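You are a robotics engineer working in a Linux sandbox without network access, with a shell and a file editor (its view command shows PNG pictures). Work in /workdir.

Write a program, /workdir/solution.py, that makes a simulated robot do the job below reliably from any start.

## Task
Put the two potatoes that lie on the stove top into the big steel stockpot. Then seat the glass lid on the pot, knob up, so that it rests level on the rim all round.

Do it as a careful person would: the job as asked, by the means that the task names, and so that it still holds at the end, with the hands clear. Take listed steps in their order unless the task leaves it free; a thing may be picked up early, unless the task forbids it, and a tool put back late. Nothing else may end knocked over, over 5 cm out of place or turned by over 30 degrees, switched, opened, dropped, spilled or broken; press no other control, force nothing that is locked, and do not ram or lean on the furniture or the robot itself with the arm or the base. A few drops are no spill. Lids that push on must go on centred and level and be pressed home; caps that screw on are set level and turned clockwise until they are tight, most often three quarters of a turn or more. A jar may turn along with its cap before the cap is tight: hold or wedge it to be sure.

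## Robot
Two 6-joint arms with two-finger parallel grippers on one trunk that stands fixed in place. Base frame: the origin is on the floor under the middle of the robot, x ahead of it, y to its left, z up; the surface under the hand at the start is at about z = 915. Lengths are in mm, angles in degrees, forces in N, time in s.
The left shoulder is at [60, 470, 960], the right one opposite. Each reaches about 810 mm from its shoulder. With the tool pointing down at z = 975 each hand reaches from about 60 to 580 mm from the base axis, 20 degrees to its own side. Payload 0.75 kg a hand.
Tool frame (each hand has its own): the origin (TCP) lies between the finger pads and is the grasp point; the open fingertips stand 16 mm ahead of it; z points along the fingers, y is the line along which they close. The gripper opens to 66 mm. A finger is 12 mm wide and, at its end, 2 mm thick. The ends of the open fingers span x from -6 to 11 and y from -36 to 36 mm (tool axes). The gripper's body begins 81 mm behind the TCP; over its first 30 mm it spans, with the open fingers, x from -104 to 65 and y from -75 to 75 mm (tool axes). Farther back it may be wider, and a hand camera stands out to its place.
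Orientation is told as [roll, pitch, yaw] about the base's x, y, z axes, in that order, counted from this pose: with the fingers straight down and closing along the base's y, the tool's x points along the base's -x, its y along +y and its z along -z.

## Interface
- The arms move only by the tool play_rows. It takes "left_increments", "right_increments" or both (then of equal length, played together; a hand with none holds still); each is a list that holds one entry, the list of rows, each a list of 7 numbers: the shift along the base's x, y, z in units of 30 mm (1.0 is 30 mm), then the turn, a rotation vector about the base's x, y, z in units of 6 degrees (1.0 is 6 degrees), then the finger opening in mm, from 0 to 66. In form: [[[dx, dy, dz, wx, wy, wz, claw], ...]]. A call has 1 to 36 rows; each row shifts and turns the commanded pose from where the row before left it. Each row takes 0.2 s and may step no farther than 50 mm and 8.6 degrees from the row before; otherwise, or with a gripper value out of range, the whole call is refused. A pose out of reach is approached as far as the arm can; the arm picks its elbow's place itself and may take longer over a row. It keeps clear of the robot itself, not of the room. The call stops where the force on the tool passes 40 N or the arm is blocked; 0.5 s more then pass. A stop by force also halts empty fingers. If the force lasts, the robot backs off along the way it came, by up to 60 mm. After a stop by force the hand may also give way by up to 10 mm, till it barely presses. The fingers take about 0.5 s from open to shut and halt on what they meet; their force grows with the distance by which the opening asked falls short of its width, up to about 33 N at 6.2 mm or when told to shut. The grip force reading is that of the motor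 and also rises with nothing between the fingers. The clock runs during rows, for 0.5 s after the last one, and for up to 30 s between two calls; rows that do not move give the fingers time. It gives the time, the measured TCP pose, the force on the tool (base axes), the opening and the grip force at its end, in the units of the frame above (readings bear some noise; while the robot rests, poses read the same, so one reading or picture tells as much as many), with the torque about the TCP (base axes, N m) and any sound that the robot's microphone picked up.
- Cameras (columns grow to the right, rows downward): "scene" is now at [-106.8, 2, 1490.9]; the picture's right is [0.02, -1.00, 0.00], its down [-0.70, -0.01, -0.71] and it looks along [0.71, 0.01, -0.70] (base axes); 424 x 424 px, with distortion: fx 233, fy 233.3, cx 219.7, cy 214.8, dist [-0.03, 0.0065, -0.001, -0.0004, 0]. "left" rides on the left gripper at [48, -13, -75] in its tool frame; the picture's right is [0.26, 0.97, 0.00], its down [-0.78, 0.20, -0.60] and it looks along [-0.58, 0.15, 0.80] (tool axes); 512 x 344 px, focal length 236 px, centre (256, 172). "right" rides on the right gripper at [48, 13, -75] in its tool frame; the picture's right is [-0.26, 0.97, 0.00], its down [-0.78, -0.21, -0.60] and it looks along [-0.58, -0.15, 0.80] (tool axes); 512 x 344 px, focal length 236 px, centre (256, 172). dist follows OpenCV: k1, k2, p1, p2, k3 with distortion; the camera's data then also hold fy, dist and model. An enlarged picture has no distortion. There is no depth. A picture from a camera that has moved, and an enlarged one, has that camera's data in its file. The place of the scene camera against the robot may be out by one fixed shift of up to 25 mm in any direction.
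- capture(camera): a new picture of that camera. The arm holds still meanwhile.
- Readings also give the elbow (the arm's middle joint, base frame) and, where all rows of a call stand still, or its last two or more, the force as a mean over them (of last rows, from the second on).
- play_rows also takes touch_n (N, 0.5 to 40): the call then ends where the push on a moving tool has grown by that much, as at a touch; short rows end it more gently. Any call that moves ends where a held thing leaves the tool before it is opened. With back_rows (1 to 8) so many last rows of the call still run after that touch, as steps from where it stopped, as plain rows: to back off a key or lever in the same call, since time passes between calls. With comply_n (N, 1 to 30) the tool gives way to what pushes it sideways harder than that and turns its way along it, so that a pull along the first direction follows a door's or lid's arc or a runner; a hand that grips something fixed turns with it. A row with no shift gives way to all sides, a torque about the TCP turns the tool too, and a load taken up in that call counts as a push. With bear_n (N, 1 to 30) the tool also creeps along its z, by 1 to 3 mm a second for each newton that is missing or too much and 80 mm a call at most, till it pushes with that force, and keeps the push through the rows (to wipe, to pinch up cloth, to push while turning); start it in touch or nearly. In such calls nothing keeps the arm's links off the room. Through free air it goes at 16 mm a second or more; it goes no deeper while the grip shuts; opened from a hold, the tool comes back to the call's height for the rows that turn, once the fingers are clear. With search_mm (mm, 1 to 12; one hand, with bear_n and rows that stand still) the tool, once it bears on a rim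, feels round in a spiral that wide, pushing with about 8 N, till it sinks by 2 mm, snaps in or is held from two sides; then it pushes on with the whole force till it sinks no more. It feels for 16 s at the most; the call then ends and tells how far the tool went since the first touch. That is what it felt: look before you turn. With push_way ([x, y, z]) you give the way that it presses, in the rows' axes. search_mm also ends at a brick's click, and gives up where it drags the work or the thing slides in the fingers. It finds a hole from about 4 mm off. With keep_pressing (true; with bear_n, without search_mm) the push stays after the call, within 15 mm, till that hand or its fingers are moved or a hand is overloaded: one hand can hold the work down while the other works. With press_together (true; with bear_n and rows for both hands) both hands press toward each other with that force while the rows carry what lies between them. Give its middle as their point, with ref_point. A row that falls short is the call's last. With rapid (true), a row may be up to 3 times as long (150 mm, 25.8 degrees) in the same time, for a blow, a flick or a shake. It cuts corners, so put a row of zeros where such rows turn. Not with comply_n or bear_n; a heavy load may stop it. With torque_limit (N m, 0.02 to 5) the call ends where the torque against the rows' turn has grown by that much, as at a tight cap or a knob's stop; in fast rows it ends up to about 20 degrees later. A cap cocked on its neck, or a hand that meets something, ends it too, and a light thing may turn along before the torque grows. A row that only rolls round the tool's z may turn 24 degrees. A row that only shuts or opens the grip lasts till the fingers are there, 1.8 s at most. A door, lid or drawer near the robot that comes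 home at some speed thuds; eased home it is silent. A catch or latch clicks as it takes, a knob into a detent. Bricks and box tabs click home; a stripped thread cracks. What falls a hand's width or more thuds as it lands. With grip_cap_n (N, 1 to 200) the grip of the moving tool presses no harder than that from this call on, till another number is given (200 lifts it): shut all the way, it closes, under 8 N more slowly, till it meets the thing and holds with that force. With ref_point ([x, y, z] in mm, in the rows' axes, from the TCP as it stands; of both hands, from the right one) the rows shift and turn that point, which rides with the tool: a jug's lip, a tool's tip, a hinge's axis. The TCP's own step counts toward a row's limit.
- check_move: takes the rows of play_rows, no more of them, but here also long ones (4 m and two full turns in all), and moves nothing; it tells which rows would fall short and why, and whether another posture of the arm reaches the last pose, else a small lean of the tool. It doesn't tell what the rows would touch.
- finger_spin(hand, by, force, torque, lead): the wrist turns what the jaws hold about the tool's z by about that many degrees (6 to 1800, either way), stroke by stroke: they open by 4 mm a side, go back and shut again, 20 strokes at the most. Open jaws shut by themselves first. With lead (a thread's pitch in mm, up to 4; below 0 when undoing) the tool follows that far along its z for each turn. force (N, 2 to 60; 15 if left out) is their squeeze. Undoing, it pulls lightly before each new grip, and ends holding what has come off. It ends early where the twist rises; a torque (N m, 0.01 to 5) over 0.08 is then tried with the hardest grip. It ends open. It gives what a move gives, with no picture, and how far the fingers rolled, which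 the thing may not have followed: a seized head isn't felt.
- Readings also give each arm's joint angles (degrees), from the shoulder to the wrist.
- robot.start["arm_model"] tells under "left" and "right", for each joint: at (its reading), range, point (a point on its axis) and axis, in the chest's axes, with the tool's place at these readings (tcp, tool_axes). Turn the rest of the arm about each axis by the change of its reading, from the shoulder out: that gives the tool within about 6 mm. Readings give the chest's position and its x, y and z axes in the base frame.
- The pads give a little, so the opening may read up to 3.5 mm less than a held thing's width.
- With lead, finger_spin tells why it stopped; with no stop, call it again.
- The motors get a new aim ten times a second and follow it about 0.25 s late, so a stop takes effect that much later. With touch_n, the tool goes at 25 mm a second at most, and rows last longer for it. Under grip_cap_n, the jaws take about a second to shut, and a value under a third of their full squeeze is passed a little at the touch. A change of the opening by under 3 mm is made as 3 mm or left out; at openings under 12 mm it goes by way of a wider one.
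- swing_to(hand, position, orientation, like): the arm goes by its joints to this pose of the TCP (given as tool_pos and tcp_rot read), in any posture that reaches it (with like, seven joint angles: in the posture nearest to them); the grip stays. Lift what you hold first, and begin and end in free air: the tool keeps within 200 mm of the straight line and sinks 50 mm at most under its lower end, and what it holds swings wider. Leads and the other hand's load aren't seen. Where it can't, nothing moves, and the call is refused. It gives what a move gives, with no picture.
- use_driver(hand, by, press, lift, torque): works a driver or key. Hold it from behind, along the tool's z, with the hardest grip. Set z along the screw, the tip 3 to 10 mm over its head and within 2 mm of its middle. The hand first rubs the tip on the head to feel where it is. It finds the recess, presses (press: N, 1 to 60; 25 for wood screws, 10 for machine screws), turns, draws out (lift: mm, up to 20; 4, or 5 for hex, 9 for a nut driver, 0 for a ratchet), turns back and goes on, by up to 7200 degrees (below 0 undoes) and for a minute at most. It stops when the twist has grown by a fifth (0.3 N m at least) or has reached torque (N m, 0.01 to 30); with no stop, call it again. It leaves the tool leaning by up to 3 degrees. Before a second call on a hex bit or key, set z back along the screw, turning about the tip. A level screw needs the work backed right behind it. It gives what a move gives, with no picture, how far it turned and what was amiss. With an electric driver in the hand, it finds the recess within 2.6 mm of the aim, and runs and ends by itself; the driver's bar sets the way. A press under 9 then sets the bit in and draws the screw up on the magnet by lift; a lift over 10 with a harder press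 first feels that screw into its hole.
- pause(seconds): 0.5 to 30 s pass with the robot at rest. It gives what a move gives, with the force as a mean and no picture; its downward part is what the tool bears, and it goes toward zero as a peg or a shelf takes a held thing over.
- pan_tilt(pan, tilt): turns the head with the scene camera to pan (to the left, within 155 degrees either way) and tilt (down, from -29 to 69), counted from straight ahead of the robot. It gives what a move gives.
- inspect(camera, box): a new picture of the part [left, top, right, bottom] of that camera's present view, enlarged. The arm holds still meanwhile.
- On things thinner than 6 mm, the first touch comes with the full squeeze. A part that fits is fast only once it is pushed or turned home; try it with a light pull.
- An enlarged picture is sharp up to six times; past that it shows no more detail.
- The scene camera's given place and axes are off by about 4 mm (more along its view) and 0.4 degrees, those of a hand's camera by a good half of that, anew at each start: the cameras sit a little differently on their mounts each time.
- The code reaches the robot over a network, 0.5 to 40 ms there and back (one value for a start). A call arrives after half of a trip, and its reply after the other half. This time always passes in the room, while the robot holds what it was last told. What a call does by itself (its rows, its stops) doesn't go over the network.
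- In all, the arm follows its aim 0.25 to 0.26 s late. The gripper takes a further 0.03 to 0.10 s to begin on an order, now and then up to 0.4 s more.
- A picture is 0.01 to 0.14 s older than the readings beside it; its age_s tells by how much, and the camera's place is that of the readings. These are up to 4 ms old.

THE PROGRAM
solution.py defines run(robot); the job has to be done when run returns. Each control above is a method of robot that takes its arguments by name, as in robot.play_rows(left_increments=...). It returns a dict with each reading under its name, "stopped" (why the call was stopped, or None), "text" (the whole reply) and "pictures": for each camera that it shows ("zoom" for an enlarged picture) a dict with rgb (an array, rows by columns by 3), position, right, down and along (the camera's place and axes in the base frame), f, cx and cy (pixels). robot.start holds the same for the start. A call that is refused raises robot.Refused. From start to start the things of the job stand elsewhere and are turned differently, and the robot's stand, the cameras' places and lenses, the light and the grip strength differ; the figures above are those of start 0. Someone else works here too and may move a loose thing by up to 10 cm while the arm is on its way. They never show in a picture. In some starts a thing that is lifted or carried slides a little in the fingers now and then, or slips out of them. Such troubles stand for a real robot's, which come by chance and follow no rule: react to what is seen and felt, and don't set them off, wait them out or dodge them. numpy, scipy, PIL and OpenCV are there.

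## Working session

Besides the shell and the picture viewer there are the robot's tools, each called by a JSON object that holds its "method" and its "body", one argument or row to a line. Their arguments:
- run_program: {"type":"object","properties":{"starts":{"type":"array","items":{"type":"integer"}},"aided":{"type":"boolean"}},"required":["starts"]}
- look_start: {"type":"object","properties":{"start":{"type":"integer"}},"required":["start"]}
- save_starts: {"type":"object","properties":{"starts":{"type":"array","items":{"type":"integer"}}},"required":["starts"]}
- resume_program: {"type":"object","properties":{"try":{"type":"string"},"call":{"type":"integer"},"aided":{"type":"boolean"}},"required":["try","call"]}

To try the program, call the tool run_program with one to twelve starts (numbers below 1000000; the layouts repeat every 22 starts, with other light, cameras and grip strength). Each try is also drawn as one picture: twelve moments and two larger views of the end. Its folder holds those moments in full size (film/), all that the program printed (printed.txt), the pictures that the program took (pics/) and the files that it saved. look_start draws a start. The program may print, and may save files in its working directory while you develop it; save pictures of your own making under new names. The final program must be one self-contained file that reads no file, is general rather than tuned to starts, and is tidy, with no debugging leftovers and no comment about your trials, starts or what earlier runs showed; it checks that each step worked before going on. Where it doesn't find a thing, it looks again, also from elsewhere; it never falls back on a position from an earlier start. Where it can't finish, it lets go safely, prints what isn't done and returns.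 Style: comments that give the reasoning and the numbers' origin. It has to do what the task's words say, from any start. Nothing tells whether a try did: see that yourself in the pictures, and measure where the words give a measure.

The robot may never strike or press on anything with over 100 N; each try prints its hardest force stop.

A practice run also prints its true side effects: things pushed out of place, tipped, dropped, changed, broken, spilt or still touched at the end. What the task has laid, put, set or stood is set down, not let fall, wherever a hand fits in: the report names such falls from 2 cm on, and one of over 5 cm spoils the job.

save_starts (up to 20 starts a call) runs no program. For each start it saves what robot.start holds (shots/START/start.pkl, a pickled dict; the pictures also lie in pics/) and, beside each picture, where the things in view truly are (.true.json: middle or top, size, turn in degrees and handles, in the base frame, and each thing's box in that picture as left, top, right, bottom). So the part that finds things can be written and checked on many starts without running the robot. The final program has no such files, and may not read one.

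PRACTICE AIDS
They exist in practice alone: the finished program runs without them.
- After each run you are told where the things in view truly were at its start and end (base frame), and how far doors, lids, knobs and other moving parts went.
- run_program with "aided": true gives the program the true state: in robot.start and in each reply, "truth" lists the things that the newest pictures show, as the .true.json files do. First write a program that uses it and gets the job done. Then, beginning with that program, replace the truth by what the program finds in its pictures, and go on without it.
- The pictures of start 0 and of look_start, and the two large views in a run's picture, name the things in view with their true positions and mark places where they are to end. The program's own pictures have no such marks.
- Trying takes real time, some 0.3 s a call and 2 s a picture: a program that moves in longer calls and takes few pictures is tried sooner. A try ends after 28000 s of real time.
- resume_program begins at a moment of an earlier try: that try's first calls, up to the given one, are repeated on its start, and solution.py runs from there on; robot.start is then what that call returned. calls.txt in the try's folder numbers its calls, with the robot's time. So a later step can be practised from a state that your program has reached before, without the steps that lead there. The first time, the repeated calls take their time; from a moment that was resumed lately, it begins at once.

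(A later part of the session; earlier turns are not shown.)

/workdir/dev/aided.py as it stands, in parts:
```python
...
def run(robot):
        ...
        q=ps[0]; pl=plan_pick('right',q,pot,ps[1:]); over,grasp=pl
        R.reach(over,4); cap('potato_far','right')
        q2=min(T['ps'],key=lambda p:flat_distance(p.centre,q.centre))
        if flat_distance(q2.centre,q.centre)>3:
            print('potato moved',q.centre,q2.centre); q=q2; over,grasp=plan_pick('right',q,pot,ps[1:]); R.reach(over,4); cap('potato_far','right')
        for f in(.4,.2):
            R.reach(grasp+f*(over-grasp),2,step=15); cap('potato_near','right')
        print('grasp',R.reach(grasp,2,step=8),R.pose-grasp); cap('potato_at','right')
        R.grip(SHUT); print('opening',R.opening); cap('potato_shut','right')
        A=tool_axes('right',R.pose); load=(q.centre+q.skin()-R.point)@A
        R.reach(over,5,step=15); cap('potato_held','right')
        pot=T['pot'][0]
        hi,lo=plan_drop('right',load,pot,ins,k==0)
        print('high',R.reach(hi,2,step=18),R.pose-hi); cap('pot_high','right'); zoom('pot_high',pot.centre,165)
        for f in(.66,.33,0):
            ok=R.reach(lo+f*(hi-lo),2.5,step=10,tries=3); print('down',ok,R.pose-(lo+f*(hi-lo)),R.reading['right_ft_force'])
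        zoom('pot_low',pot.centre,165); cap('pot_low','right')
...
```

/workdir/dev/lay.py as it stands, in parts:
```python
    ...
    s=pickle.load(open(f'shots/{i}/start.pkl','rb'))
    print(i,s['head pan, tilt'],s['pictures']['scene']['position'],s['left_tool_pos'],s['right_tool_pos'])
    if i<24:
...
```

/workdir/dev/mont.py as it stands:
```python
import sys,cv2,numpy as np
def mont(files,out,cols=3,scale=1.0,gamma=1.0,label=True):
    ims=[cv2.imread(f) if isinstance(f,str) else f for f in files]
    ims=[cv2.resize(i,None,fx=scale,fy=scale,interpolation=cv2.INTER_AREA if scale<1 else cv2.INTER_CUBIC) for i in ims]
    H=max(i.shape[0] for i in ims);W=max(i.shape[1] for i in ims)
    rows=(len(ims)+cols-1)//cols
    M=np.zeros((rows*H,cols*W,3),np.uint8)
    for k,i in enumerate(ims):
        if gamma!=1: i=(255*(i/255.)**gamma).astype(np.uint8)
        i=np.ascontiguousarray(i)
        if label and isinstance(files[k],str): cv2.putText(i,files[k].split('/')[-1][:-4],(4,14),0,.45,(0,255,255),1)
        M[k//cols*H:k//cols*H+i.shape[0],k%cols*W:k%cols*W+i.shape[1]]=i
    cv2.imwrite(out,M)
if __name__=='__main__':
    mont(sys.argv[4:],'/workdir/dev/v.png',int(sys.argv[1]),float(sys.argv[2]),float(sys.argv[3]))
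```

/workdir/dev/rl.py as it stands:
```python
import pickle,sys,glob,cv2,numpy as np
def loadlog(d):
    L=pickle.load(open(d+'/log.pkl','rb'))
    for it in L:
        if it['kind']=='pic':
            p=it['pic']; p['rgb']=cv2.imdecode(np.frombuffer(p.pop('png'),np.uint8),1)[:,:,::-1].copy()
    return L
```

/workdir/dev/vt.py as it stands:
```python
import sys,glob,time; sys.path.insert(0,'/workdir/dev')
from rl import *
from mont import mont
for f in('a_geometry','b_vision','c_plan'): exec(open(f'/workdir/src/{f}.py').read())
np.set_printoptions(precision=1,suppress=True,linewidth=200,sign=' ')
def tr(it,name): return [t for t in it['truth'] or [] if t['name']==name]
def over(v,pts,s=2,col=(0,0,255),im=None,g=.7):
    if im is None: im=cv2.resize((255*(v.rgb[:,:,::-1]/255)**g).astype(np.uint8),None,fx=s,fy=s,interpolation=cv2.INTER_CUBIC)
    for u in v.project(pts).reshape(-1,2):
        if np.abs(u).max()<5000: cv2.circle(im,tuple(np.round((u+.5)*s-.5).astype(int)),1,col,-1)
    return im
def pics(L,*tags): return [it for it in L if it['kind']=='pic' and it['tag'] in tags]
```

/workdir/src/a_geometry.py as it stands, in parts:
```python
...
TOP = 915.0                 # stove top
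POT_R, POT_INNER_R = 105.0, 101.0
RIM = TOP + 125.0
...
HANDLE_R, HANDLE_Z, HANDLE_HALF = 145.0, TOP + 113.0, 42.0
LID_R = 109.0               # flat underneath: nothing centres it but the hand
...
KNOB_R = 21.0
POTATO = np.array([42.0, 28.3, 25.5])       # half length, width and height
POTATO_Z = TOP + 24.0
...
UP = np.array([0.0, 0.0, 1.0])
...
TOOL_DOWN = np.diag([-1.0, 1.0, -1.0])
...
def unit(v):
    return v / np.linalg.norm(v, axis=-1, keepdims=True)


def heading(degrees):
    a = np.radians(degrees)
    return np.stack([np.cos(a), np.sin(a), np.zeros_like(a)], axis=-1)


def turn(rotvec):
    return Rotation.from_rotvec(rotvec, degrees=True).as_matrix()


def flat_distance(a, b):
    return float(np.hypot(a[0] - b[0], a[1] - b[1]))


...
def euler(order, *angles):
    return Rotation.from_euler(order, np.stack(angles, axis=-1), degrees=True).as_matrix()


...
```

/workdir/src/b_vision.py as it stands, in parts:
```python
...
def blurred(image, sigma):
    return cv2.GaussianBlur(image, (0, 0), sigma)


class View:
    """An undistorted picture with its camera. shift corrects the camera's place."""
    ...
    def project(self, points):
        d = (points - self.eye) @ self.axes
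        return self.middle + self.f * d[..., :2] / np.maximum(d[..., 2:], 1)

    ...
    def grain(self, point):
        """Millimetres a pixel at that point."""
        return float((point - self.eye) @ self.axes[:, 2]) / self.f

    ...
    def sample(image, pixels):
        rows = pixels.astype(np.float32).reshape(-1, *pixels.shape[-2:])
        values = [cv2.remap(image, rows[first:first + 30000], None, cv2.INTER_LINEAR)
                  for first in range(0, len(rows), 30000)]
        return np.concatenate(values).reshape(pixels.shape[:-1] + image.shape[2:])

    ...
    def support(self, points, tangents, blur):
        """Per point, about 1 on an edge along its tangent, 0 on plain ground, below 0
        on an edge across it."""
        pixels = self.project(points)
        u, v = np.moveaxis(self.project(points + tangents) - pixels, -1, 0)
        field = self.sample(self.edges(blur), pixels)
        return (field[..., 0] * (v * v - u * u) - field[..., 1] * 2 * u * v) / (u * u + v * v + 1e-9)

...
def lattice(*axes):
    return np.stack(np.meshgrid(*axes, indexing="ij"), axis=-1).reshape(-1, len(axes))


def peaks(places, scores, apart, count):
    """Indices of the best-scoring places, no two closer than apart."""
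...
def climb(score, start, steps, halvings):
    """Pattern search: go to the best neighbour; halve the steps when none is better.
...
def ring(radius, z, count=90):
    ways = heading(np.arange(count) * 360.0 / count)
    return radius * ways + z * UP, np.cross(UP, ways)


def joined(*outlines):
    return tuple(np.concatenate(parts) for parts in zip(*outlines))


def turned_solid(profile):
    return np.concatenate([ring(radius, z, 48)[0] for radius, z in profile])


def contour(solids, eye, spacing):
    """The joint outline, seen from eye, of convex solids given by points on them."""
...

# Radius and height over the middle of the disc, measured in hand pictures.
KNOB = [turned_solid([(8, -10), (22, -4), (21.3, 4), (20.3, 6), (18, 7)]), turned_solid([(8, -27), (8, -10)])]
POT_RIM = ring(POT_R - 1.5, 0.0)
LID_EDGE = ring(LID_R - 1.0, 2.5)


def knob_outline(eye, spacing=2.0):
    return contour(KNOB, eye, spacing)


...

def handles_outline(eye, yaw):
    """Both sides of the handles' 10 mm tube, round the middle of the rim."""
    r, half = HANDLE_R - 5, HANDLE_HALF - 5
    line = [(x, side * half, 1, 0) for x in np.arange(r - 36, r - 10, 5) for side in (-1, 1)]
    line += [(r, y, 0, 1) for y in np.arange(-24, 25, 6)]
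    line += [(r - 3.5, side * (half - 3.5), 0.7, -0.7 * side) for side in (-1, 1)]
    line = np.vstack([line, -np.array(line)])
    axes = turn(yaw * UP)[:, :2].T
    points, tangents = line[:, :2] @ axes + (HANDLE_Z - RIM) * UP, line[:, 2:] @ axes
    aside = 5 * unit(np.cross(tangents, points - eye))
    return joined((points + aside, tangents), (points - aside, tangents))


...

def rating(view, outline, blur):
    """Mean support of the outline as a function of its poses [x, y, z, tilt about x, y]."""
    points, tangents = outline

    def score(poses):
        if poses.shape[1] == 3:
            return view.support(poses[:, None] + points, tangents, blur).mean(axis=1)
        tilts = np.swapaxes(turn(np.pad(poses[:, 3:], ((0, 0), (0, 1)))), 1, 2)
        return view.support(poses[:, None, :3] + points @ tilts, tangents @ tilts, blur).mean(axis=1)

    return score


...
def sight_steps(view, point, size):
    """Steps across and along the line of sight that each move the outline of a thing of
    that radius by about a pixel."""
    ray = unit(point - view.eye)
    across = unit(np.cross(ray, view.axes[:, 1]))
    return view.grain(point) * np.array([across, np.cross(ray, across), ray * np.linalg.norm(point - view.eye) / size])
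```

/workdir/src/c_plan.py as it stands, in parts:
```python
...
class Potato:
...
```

View /workdir/dev/v.png

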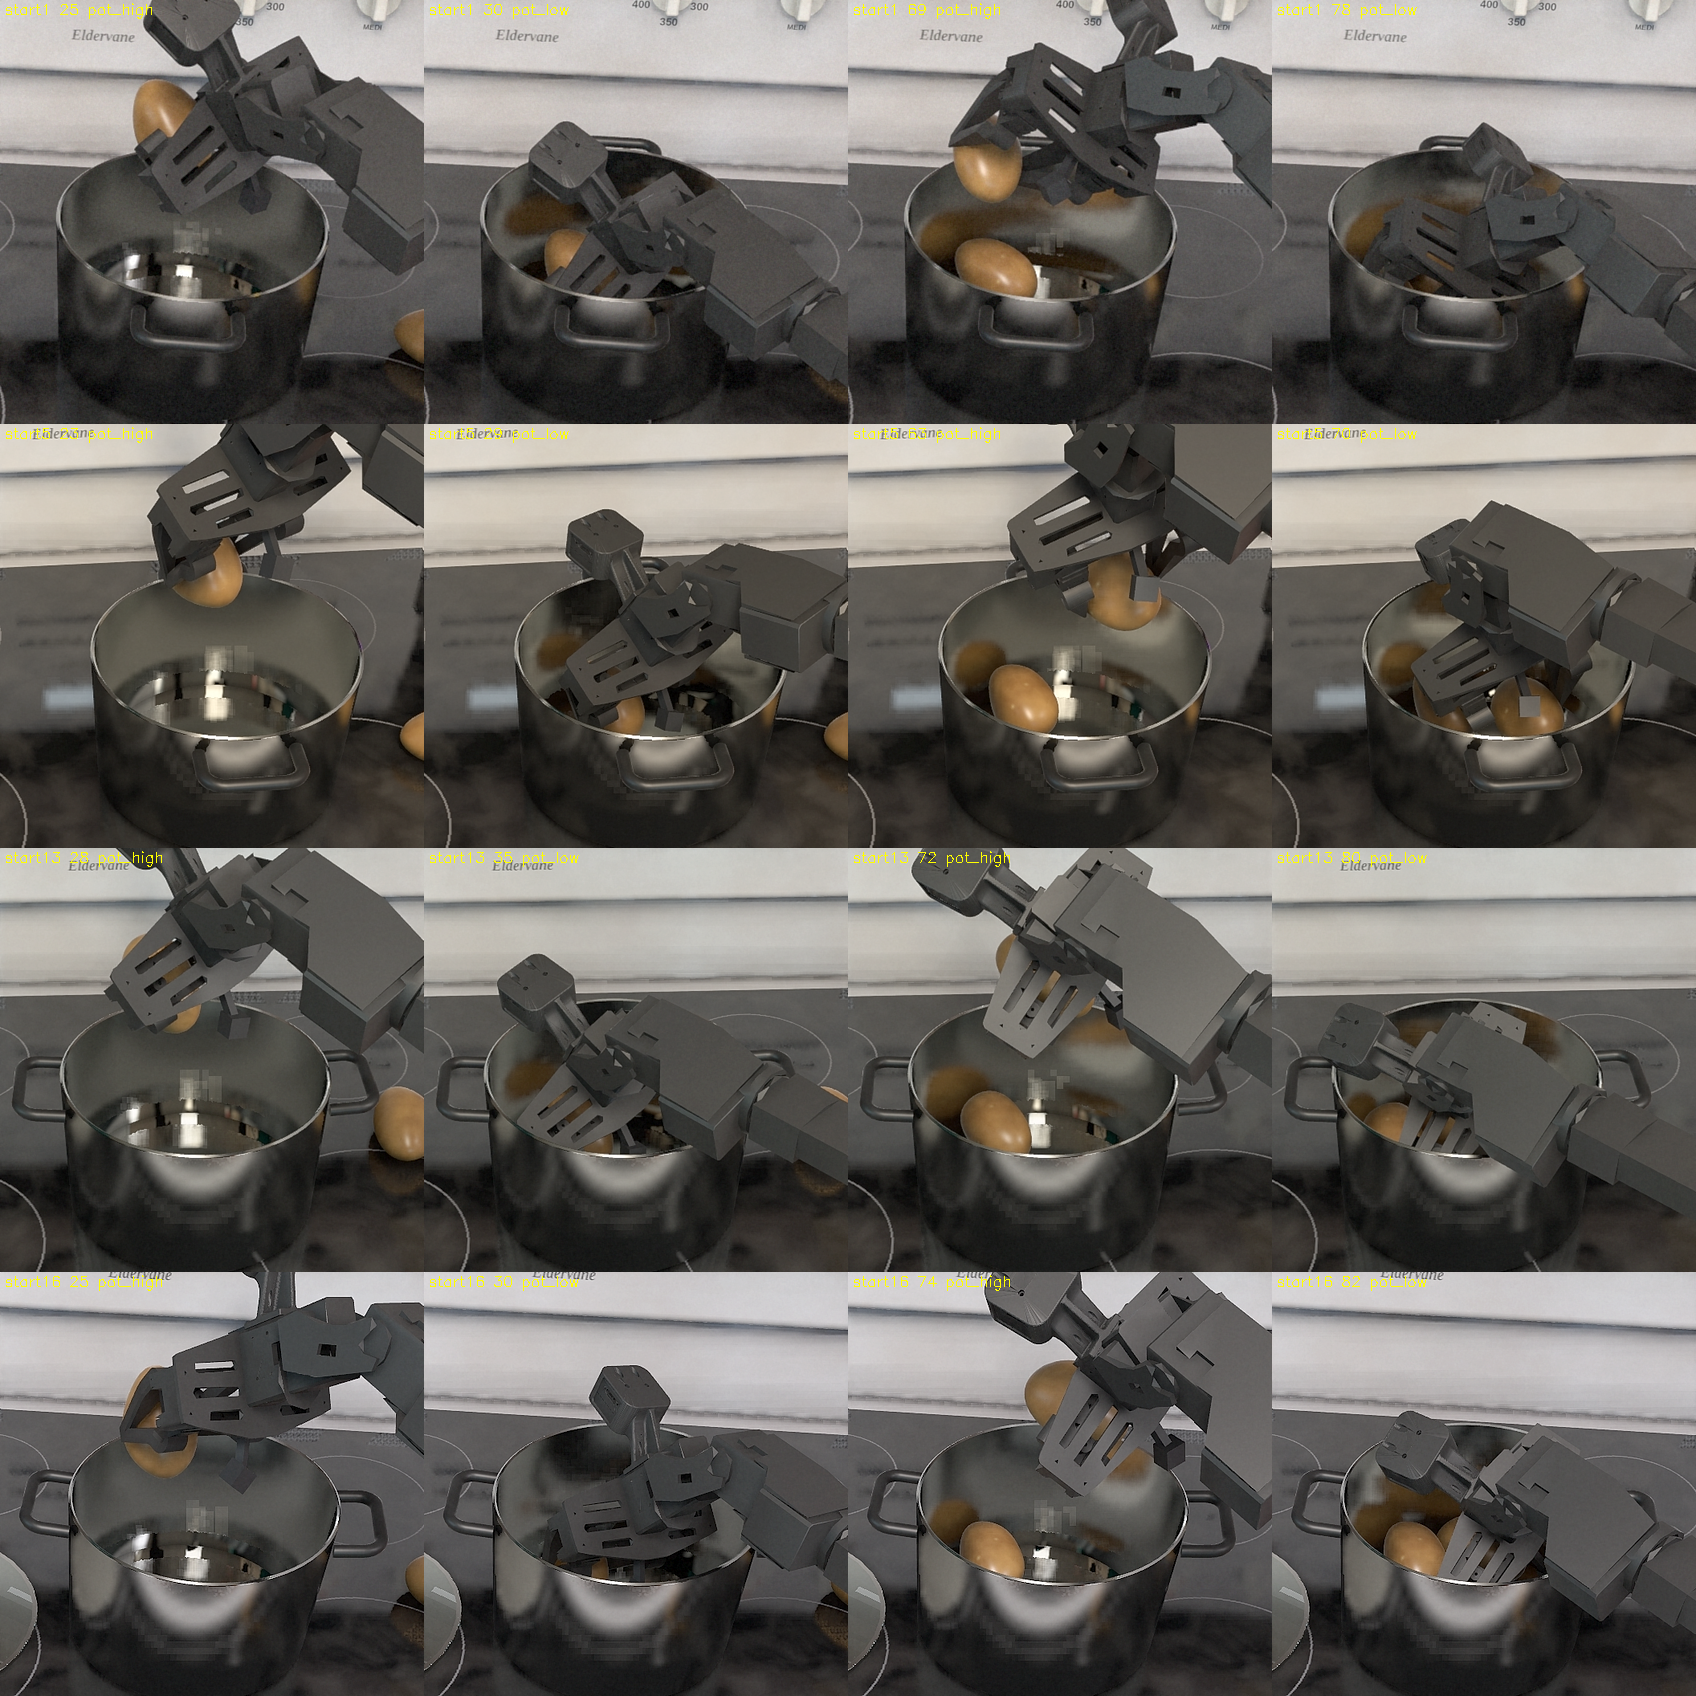

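```bash
cd /workdir && python - <<'E'
s=open('src/b_vision.py').read()
s=s.replace('''# Radius and height over the middle of the disc, measured in hand pictures.
KNOB = [turned_solid([(8, -10), (22, -4), (21.3, 4), (20.3, 6), (18, 7)]), turned_solid([(8, -27), (8, -10)])]
POT_RIM = ring(POT_R - 1.5, 0.0)
LID_EDGE = ring(LID_R - 1.0, 2.5)
''','''# Radii and heights at which the edges show in enlarged pictures.
KNOB = [turned_solid([(7.3, -10), (20.3, -4), (19.6, 4), (18.6, 6), (16.3, 7)]),
        turned_solid([(7.3, -26), (7.3, -10)])]
POT_RIM = ring(104.3, -0.5)
POT_BODY = [turned_solid([(103.7, 0), (103.7, TOP - RIM)])]
LID_EDGE = ring(109.6, 4.2)
''')
a=s.index('def handles_outline'); b=s.index('def rating')
s=s[:a]+'''def body_outline(eye, yaw):
    """What a lid leaves in sight of the pot, round the middle of its rim: the sides, the
    foot, and both edges of the handles' 8 mm tube."""
    r, half = 136.3, 34.5
    line = [(x, side * half, 1, 0) for x in np.linspace(108, r - 14, 4) for side in (-1, 1)]
    line += [(r, y, 0, 1) for y in np.arange(-21, 22, 6)]
    line = np.vstack([line, -np.array(line)])
    axes = turn(yaw * UP)[:, :2].T
    tube, ways = line[:, :2] @ axes + (HANDLE_Z - RIM) * UP, line[:, 2:] @ axes
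    aside = 4 * unit(np.cross(ways, tube - eye))
    points, tangents = contour(POT_BODY, eye, 7.0)
    low = points[:, 2] < -25
    return joined((tube + aside, ways), (tube - aside, ways), (points[low], tangents[low]))


'''+s[b:]
s+='''

def fit_knob(view, guess, within):
    """The middle of the knob's disc in a hand picture, and how well it fits. Its size
    gives the distance, as the hand sees it almost from the side. The tilt is left free,
    since the hand truly leans some degrees otherwise than it reads."""
    steps = sight_steps(view, guess, KNOB_R)
    count = int(within / view.grain(guess) / 3)
    offsets = 3 * np.arange(-count, count + 1)
    depths = np.linspace(-1, 1, 5) * min(within, 24) / np.linalg.norm(steps[2])
    places = guess + lattice(offsets, offsets, depths) @ steps
    scores = rating(view, knob_outline(view.eye - guess, 3.0), 2.0)(places)
    fits = []
    for start in places[peaks(places, scores, 6, 4)]:
        pose = np.r_[start, 0, 0]
        for blur in (1.5, 0.8):
            steps = np.zeros((5, 5))
            steps[:3, :3], steps[3:, 3:] = sight_steps(view, pose[:3], KNOB_R), 2 * np.eye(2)
            fit = rating(view, knob_outline(turn([-pose[3], -pose[4], 0]) @ (view.eye - pose[:3])), blur)
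            pose, score = climb(lambda p: fit(p) - 0.0005 * (p[:, 3:] ** 2).sum(axis=1), pose, blur * steps, 2)
        fits.append((pose[:3], score))
    return max(fits, key=lambda fit: fit[1])


def potato_rating(view, tan):
    """As a function of poses [x, y, z, yaw]: 1 where an ellipsoid's outline has potato
    colour all inside and none outside, 0 on plain ground of any colour."""
    sizes = np.array([0.35, 0.7, 0.85, 0.95, 1.05, 1.15, 1.3])
    weights = np.array([0.1, 0.12, 0.14, 0.14, -0.2, -0.18, -0.12])
    circle = heading(np.arange(0.0, 360, 15))
    signed = (2 * tan - 1).astype(np.float32)

    def score(poses):
        axes = turn(poses[:, 3:] * UP)
        eye = np.einsum("mij,mi->mj", axes, view.eye - poses[:, :3]) / POTATO     # as if a unit ball
        across = unit(np.cross(eye, UP + [1e-3, 0, 0]))
        frame = np.stack([across, unit(np.cross(eye, across))], axis=1)
        frame /= np.sqrt(np.maximum(1 - 1 / (eye * eye).sum(axis=1), 0.1))[:, None, None]
        rim = circle[:, :2] @ (frame * POTATO) @ np.swapaxes(axes, 1, 2)
        pixels = view.project(poses[:, None, None, :3] + sizes[:, None, None] * rim[:, None])
        return view.sample(signed, pixels).mean(axis=2) @ weights

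    return score


def potatoes_in(view, places, least):
    """The potatoes seen at or next to these places, best first, each with its score."""
    tan = view.tan()
    score = potato_rating(view, blurred(tan, 0.8))
    places = places[view.sample(blurred(tan, 1.5), view.project(places)[None])[0] > 0.6]
    if not len(places):
        return []
    yaws = np.arange(0.0, 180, 45)
    scores = np.array([score(np.c_[places, np.full(len(places), yaw)]) for yaw in yaws])
    found = []
    for i in peaks(places, scores.max(axis=0), 35, 6):
        start = np.r_[places[i], yaws[scores[:, i].argmax()]]
        pose, value = climb(score, start, [[4, 0, 0, 0], [0, 4, 0, 0], [0, 0, 0, 12]], 4)
        found.append((Potato(pose[:3], pose[3]), value))
    kept = []
    for potato, value in sorted(found, key=lambda pair: -pair[1]):
        if value > least and all(flat_distance(potato.centre, other.centre) > 42 for other, _ in kept):
            kept.append((potato, value))
    return kept


def disc(centre, radius, step):
    offsets = np.arange(-radius, radius + 1, step)
    places = lattice(offsets, offsets, [0.0])
    return centre + places[np.linalg.norm(places, axis=1) <= radius]
'''
open('src/b_vision.py','w').write(s)
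E
cat > dev/t.py <<'E'
exec(open('/workdir/dev/vt.py').read())
ims=[]
for d in ['runs/008_start3']+sorted(glob.glob('runs/010*')):
    L=loadlog(d); print(d)
    for it in pics(L,'knob_far','knob_near','knob_at'):
        v=View(it['pic']); K=np.array(tr(it,'stockpot lid')[0]['handles'][0]); t0=time.time()
        k,s=fit_knob(v,K+[8,-8,0],35); h=it['cam']; A=euler('xyz',*it['read'][h+'_tcp_rot'])@TOOL_DOWN
        print('  ',h[0],(k-K)@A,'%.2f'%s,end='\n' if it['tag']=='knob_at' else ' |')
    for it in pics(L,'potato_far','potato_near','potato_at'):
        v=View(it['pic']); h=it['cam']; P=np.array(it['read'][h+'_tool_pos']); A=euler('xyz',*it['read'][h+'_tcp_rot'])@TOOL_DOWN
        t=min(tr(it,'potato'),key=lambda t:np.linalg.norm(((t['centre']-P)@A)[:2])); C=np.array(t['centre']); C[2]=POTATO_Z
        F=potatoes_in(v,disc(C,50,6),.3); q,s=F[0]
        print('  ',((q.centre-C)@A)[:2],'%4.0f %.2f'%((q.yaw-t['yaw']+90)%180-90,s),len(F),end='\n' if it['tag']=='potato_at' else ' |')
print(time.time()-t0)
E
time python dev/t.py
```

```text
runs/008_start3
   l [ 2.9  6.9 -4.6] 1.08 |   l [ 3.4 15.1 -5.5] 1.09 |   l [ 3.6 16.7 -6.6] 1.05 |   l [ 3.2 17.7 -7.4] 0.84
   r [-7.3  2.7 -2.1] 0.97 |   r [-6.3  2.3 -2.9] 1.07 |   r [-5.6  1.4 -4.6] 1.00 |   r [-5.7  0.5 -3.9] 0.99
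   [-9.8  5. ]   -2 0.91 1 |   [-5.6  3.2]   -3 0.90 1 |   [-4.6  2.1]   -4 0.90 1 |   [-3.3  1.3]   -4 0.89 1
   [-7.3 -0.4]    4 0.89 1 |   [-3.   0.2]    2 0.95 1 |   [ 0.  0.]    1 0.93 1 |   [ 1.7  0.6]    4 0.82 1
runs/010_start1
   l [ 6.9 -1.1  5.6] 1.08 |   l [ 6.   1.3  5.1] 1.06 |   l [ 6.9  2.4  4.3] 1.05 |   l [ 4.5  2.7  1.9] 0.90
   r [-10.9   7.2  -8.2] 0.87 |   r [-5.4  4.4 -2.2] 0.96 |   r [-4.7  4.  -3.4] 0.90 |   r [-3.7  3.4 -3.3] 0.88
   [-2.5 12.9]   -8 0.90 1 |   [-0.8  8.7]   -8 0.92 1 |   [-0.5  7.1]   -8 0.91 1 |   [-1.1  5.1]  -10 0.93 1
   [-9.9 -4.4]  -10 0.86 1 |   [-2.5 -2.6]   -6 0.90 1 |   [ 1.3 -1.2]   -7 0.88 1 |   [ 0.9 -0.1]   -1 0.81 1
runs/010_start13
   l [ 8.2  3.3  4.1] 1.01 |   l [ 8.2  5.6  2.9] 1.06 |   l [ 7.9  4.9 -0.8] 0.95 |   l [ 6.9  5.4  0.9] 0.93
   r [ 2.3  9.5 -6.1] 0.93 |   r [ 1.9  2.8 -4.8] 0.92 |   r [ 2.1 -1.  -4.9] 0.94 |   r [ 2.  -4.6 -5.3] 0.91
   [  5.8  15.2]   -8 0.82 1 |   [ 2.9  6.9]   -9 0.87 1 |   [ 1.2  3.9]  -10 0.89 1 |   [-0.5  0.5]  -10 0.92 1
   [-0.9 15.6]   11 0.73 1 |   [ 1.7  6.5]  -12 0.79 1 |   [ 0.3  3.3]  -12 0.86 1 |   [-1.  -0.4]  -10 0.89 1
runs/010_start16
   l [ 7.1  6.7  4.1] 1.10 |   l [ 5.4  9.4  4.9] 1.08 |   l [ 5.   9.3  3.2] 1.08 |   l [ 3.5  9.6  3.2] 0.95
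   r [-8.5  7.4 -8.9] 0.76 |   r [-5.2  7.7 -9.7] 0.82 |   r [-3.8  8.2 -8.9] 0.91 |   r [-2.4  8.6 -8.7] 0.85
   [-2.6 10.9]   -8 0.86 1 |   [ 0.4  8. ]  -10 0.83 1 |   [ 2.3  6.5]   -7 0.79 1 |   [ 6.7  4.1]  -18 0.67 1
   [-5.8 -4.2]   -2 0.81 1 |   [-2.3  0.6]    1 0.79 1 |   [ 0.9  3.4]   -4 0.76 1 |   [ 1.8  5.6]    1 0.57 1
runs/010_start5
   l [-3.8 -3.7 -5.9] 1.06 |   l [-1.   1.6 -7.9] 1.10 |   l [ 0.2  2.9 -9.3] 1.06 |   l [ 1.7  4.7 -9.2] 0.92
   r [-8.4  1.6  9.9] 0.92 |   r [-6.2  3.9  6.2] 0.91 |   r [-4.8  3.8  5.6] 0.94 |   r [-4.5  3.3  6.2] 0.97
   [-2.9  1.4]   -6 0.80 1 |   [-1.8  0.2]   -2 0.77 1 |   [-1.4 -5.1]  -17 0.74 1 |   [-0.9 -6. ]  -17 0.69 1
   [ 0.7 -6.5]   -0 0.87 1 |   [ 1.1 -4.5]   -4 0.80 1 |   [ 1.2 -5.5]  -10 0.73 1 |   [ 1.1 -3.5]   -6 0.66 1
0.3961668014526367
real	0m6.756s
user	0m6.633s
sys	0m0.322s
```

```bash
cd /workdir && cat > dev/t.py <<'E'
exec(open('/workdir/dev/vt.py').read())
ims=[]
for d,ks in(('runs/010_start16',(0,3,7)),('runs/010_start5',(0,3,7)),('runs/010_start13',(0,4))):
    L=loadlog(d); P=pics(L,'potato_far','potato_near','potato_at')
    for k in ks:
        v=View(P[k]['pic']); ims+= [v.rgb[:,:,::-1].astype(np.uint8),np.dstack([v.tan()*255]*3).astype(np.uint8)]
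mont(ims,'dev/v.png',4,.75)
E
python dev/t.py
```

```text
(no output)
```

View /workdir/dev/v.png

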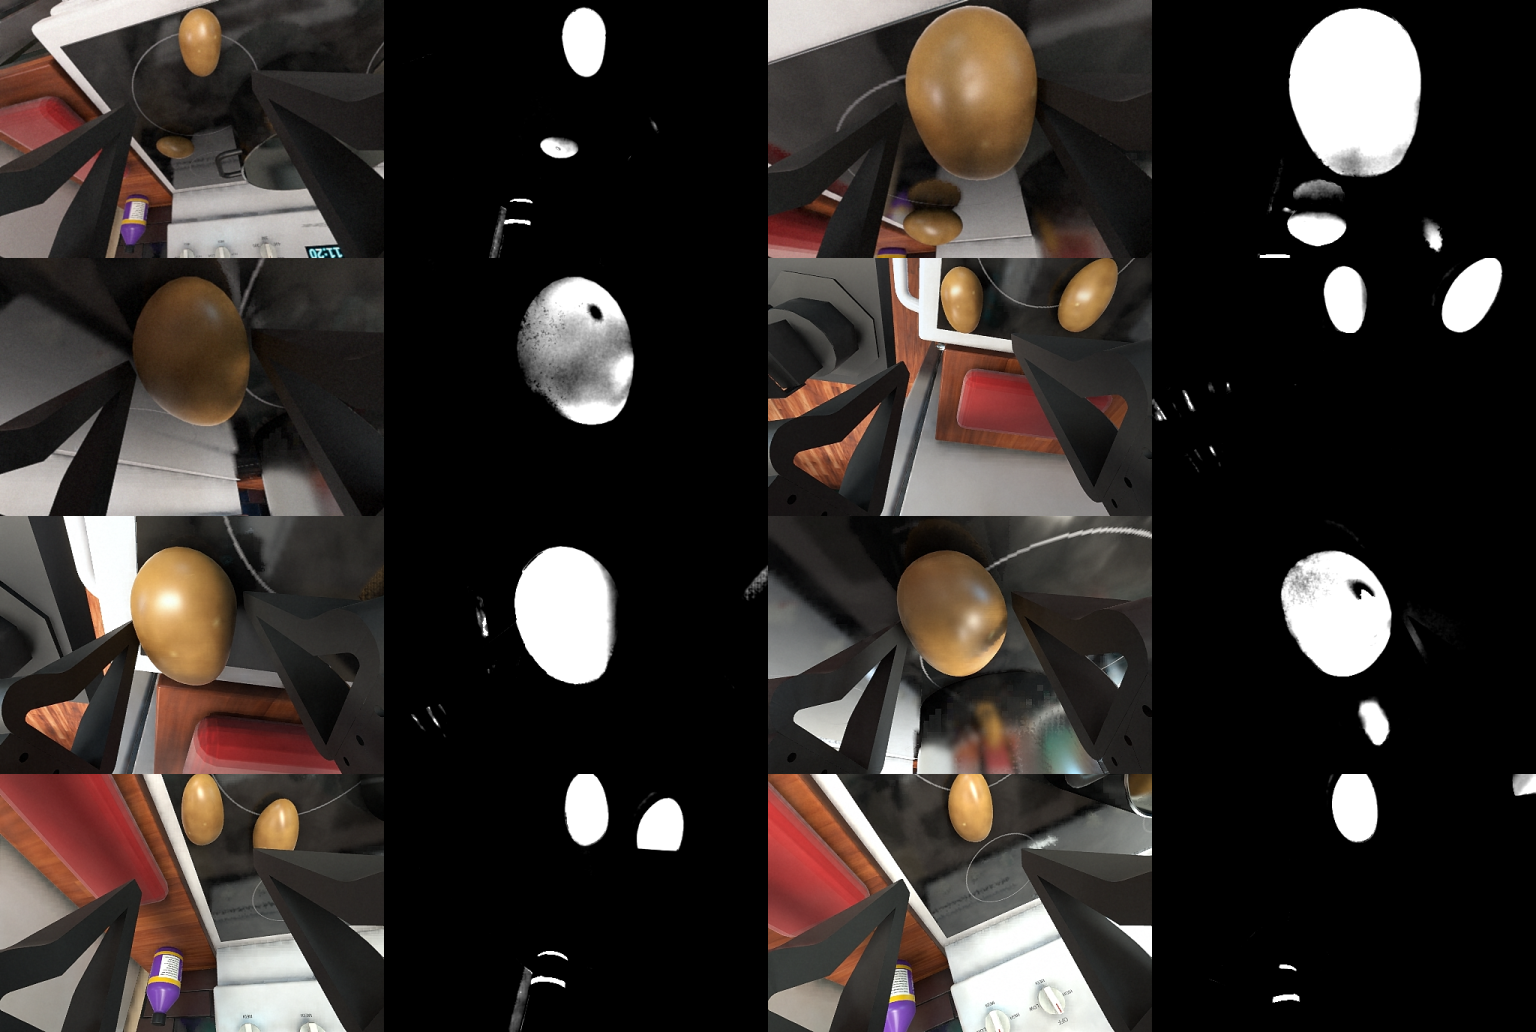

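```bash
cd /workdir && cat > dev/t.py <<'E'
exec(open('/workdir/dev/vt.py').read())
ims=[]
for d in sorted(glob.glob('runs/010*')):
    L=loadlog(d); P=pics(L,'pot_high','pot_look'); t=tr(pics(L,'pot')[0],'stockpot')[0]; C=np.array([*t['centre'][:2],RIM])
    for it in [p for p in P if p['cam']!='scene'][:3]:
        v=View(it['pic']); ims.append(over(v,C+POT_RIM[0],1))
mont(ims,'dev/v.png',3,1)
E
python dev/t.py; grep -h "held err" runs/010*/printed.txt
```

```text
pot [0. 0. 0.] held err [array([ 3.5, -2.8, -2.3])]
pot [0. 0. 0.] held err [array([-0.8, -2.1, -3.5]), array([ 50.2, -33.1,  -8.5])]
pot [0. 0. 0.] held err [array([-4.5,  8.9,  0.4])]
pot [0. 0. 0.] held err [array([-4.5, 14.3, 10.2]), array([-13.5,  76.3,   5.2])]
pot [0. 0. 0.] held err [array([ 1.7, -6.5, -4.3])]
pot [0. 0. 0.] held err [array([ 7.6, -2.3, -0.5]), array([-11.4,  58.7,  -5.5])]
pot [0. 0. 0.] held err [array([ 2.1, -4.9, -1.5])]
pot [0. 0. 0.] held err [array([ 2.2, -6.4, -1.6]), array([ 30.2,  57.6, -10.6])]
```

View /workdir/dev/v.png

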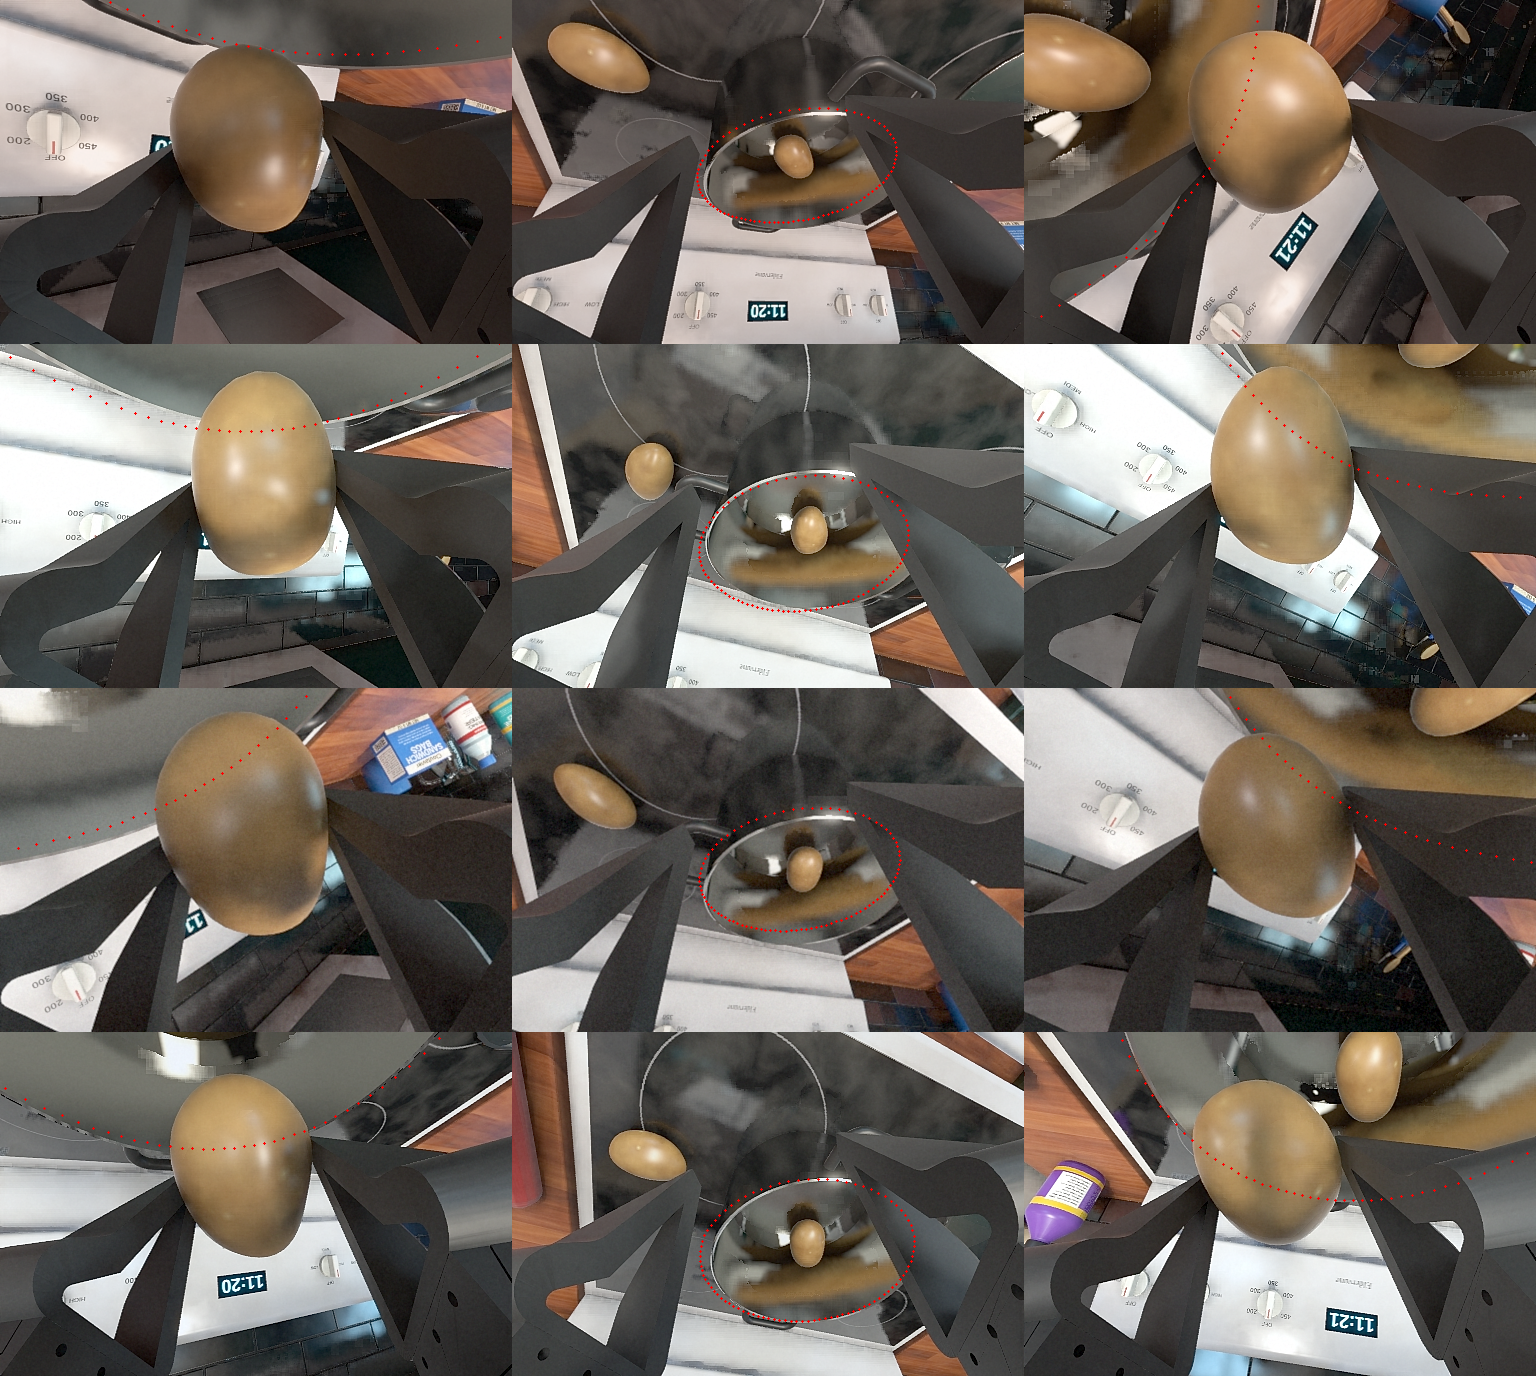

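```bash
cd /workdir && cat > dev/t.py <<'E'
exec(open('/workdir/dev/vt.py').read())
def pot6(v,C,yaw,tcp):
    pts,tan=joined(POT_RIM,body_outline(v.eye-C,yaw))
    n=len(POT_RIM[0])+64; pts,tan=pts[:n],tan[:n]
    steps=sight_steps(v,C,105); o=3*np.arange(-14,15)
    places=C+lattice(o,o,np.arange(-4,5)*3)@steps
    sc=rating(v,(POT_RIM[0][::2],POT_RIM[1][::2]),2.5)(places); fits=[]
    for st in places[peaks(places,sc,10,3)]:
        pose=np.r_[st,0,0,0]
        for blur in(2.5,1.5,.8):
            def score(p):
                Rm=np.swapaxes(turn(p[:,3:]),1,2)
                return v.support(p[:,None,:3]+pts@Rm,tan@Rm,blur).mean(1)-.0005*(p[:,3:]**2).sum(1)
            S=np.zeros((6,6)); S[:3,:3]=steps; S[3:,3:]=.7*np.eye(3)
            pose,s=climb(score,pose,blur*S,2)
        fits.append((pose,s))
    pose,s=max(fits,key=lambda f:f[1])
    true_tcp=C+(tcp-pose[:3])@turn(pose[3:])
    return tcp-true_tcp,pose[3:],s
def held(v,P,A):
    tan=blurred(v.tan(),1.); from scipy.optimize import minimize
    # potato fit in tool-aligned frame
    w=View.__new__(View); w.__dict__.update(v.__dict__); B=A@TOOL_DOWN; w.eye=(v.eye-P)@B; w.axes=B.T@v.axes
    sc=potato_rating(w,tan); pose,s=climb(sc,np.zeros(4),np.diag([4,4,4,8.]),4)
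    return P+B@pose[:3],s
for d in ['runs/008_start3']+sorted(glob.glob('runs/010*')):
    L=loadlog(d); print(d); t=tr(pics(L,'pot')[0],'stockpot')[0]; C=np.array([*t['centre'][:2],RIM])
    for it in pics(L,'potato_shut','pot_high','pot_low','pot_look'):
        if it['cam']=='scene': continue
        v=View(it['pic']); P=np.array(it['read']['right_tool_pos']); A=euler('xyz',*it['read']['right_tcp_rot'])@TOOL_DOWN
        if it['tag']=='pot_look': t0=time.time(); e,r,s=pot6(v,C,t['yaw'],P); print(' | look',e,r,'%.2f'%s)
        else:
            q,s=held(v,P,A); T=min(tr(it,'potato'),key=lambda t:np.linalg.norm(t['centre']-P)); print('  ',it['tag'][-4:],q-T['centre'],'%.2f'%s,end='')
print(time.time()-t0)
E
python dev/t.py
```

```text
runs/008_start3
   shut [ 0.5  4.2  0.3] 0.88   high [ 3.3 -3.1  9.6] 0.84   _low [ 4.6  0.3  9.7] 0.62 | look [-0.2  4.4  1.8] [ 1.8 -1.6  3.7] 0.58
   shut [ 0.1  0.2 -0.5] 0.87   high [ 2.   1.3  3.2] 0.70   _low [  5.5  25.7   7.9] 0.46 | look [-0.1  4.8  2.6] [ 1.7 -1.6  3.7] 0.58
runs/010_start1
   shut [ 1.   4.2 -4.3] 0.84   high [ 4.1  3.7  6.3] 0.80   _low [ 15.3  17.9   8.8] 0.48 | look [-4.6  4.3  2. ] [ 2.6 -0.6 -0.8] 0.60
   shut [ 4.   5.8 -6.3] 0.73   high [-5.8  5.8 -1.7] 0.69   _low [ 5.6  4.9  8.9] 0.60 | look [-4.6  4.1  2.1] [ 2.6 -0.6 -0.8] 0.61
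runs/010_start13
   shut [ 0.6  1.  -2.6] 0.94   high [ 5.4 -4.5 -0.9] 0.91   _low [ 8.9 -3.1 -4.7] 0.76 | look [-1.3 -2.9 -6.5] [ 4.1  2.   0.5] 0.48
   shut [ 1.6 -1.3  3.9] 0.94   high [ 8.5 -6.3 -8.3] 0.74   _low [-4.2 -8.3  1.8] 0.45 | look [ 2.2 -3.9 -9.2] [ 4.9  1.7  0.6] 0.51
runs/010_start16
   shut [-6.   5.3  4. ] 0.80   high [-6.8  0.8  6.8] 0.74   _low [-8.6  3.2  9.8] 0.54 | look [-4.4  1.3  8.1] [ 1.5 -2.1  0.9] 0.52
   shut [-3.6  4.2 -2. ] 0.63   high [-4.1  9.1  6.4] 0.70   _low [  2.2  23.9   3.9] 0.34 | look [-3.6  2.5  6.3] [ 1.5 -2.3  0.6] 0.57
runs/010_start5
   shut [ -3.9  -6.1 -11. ] 0.90   high [ 6.7  6.6 -4.3] 0.80   _low [-1.4  6.8  6.7] 0.70 | look [  4.1   5.3 -20.9] [ 1.2 -3.7  2. ] 0.51
   shut [  3.7   1.7 -11.2] 0.85   high [ 4.   1.1 -7. ] 0.76   _low [ 4.4 -3.8 -9.1] 0.82 | look [ 3.   2.  -7.5] [ 0.3 -1.5  3.8] 0.51
0.31743526458740234
```

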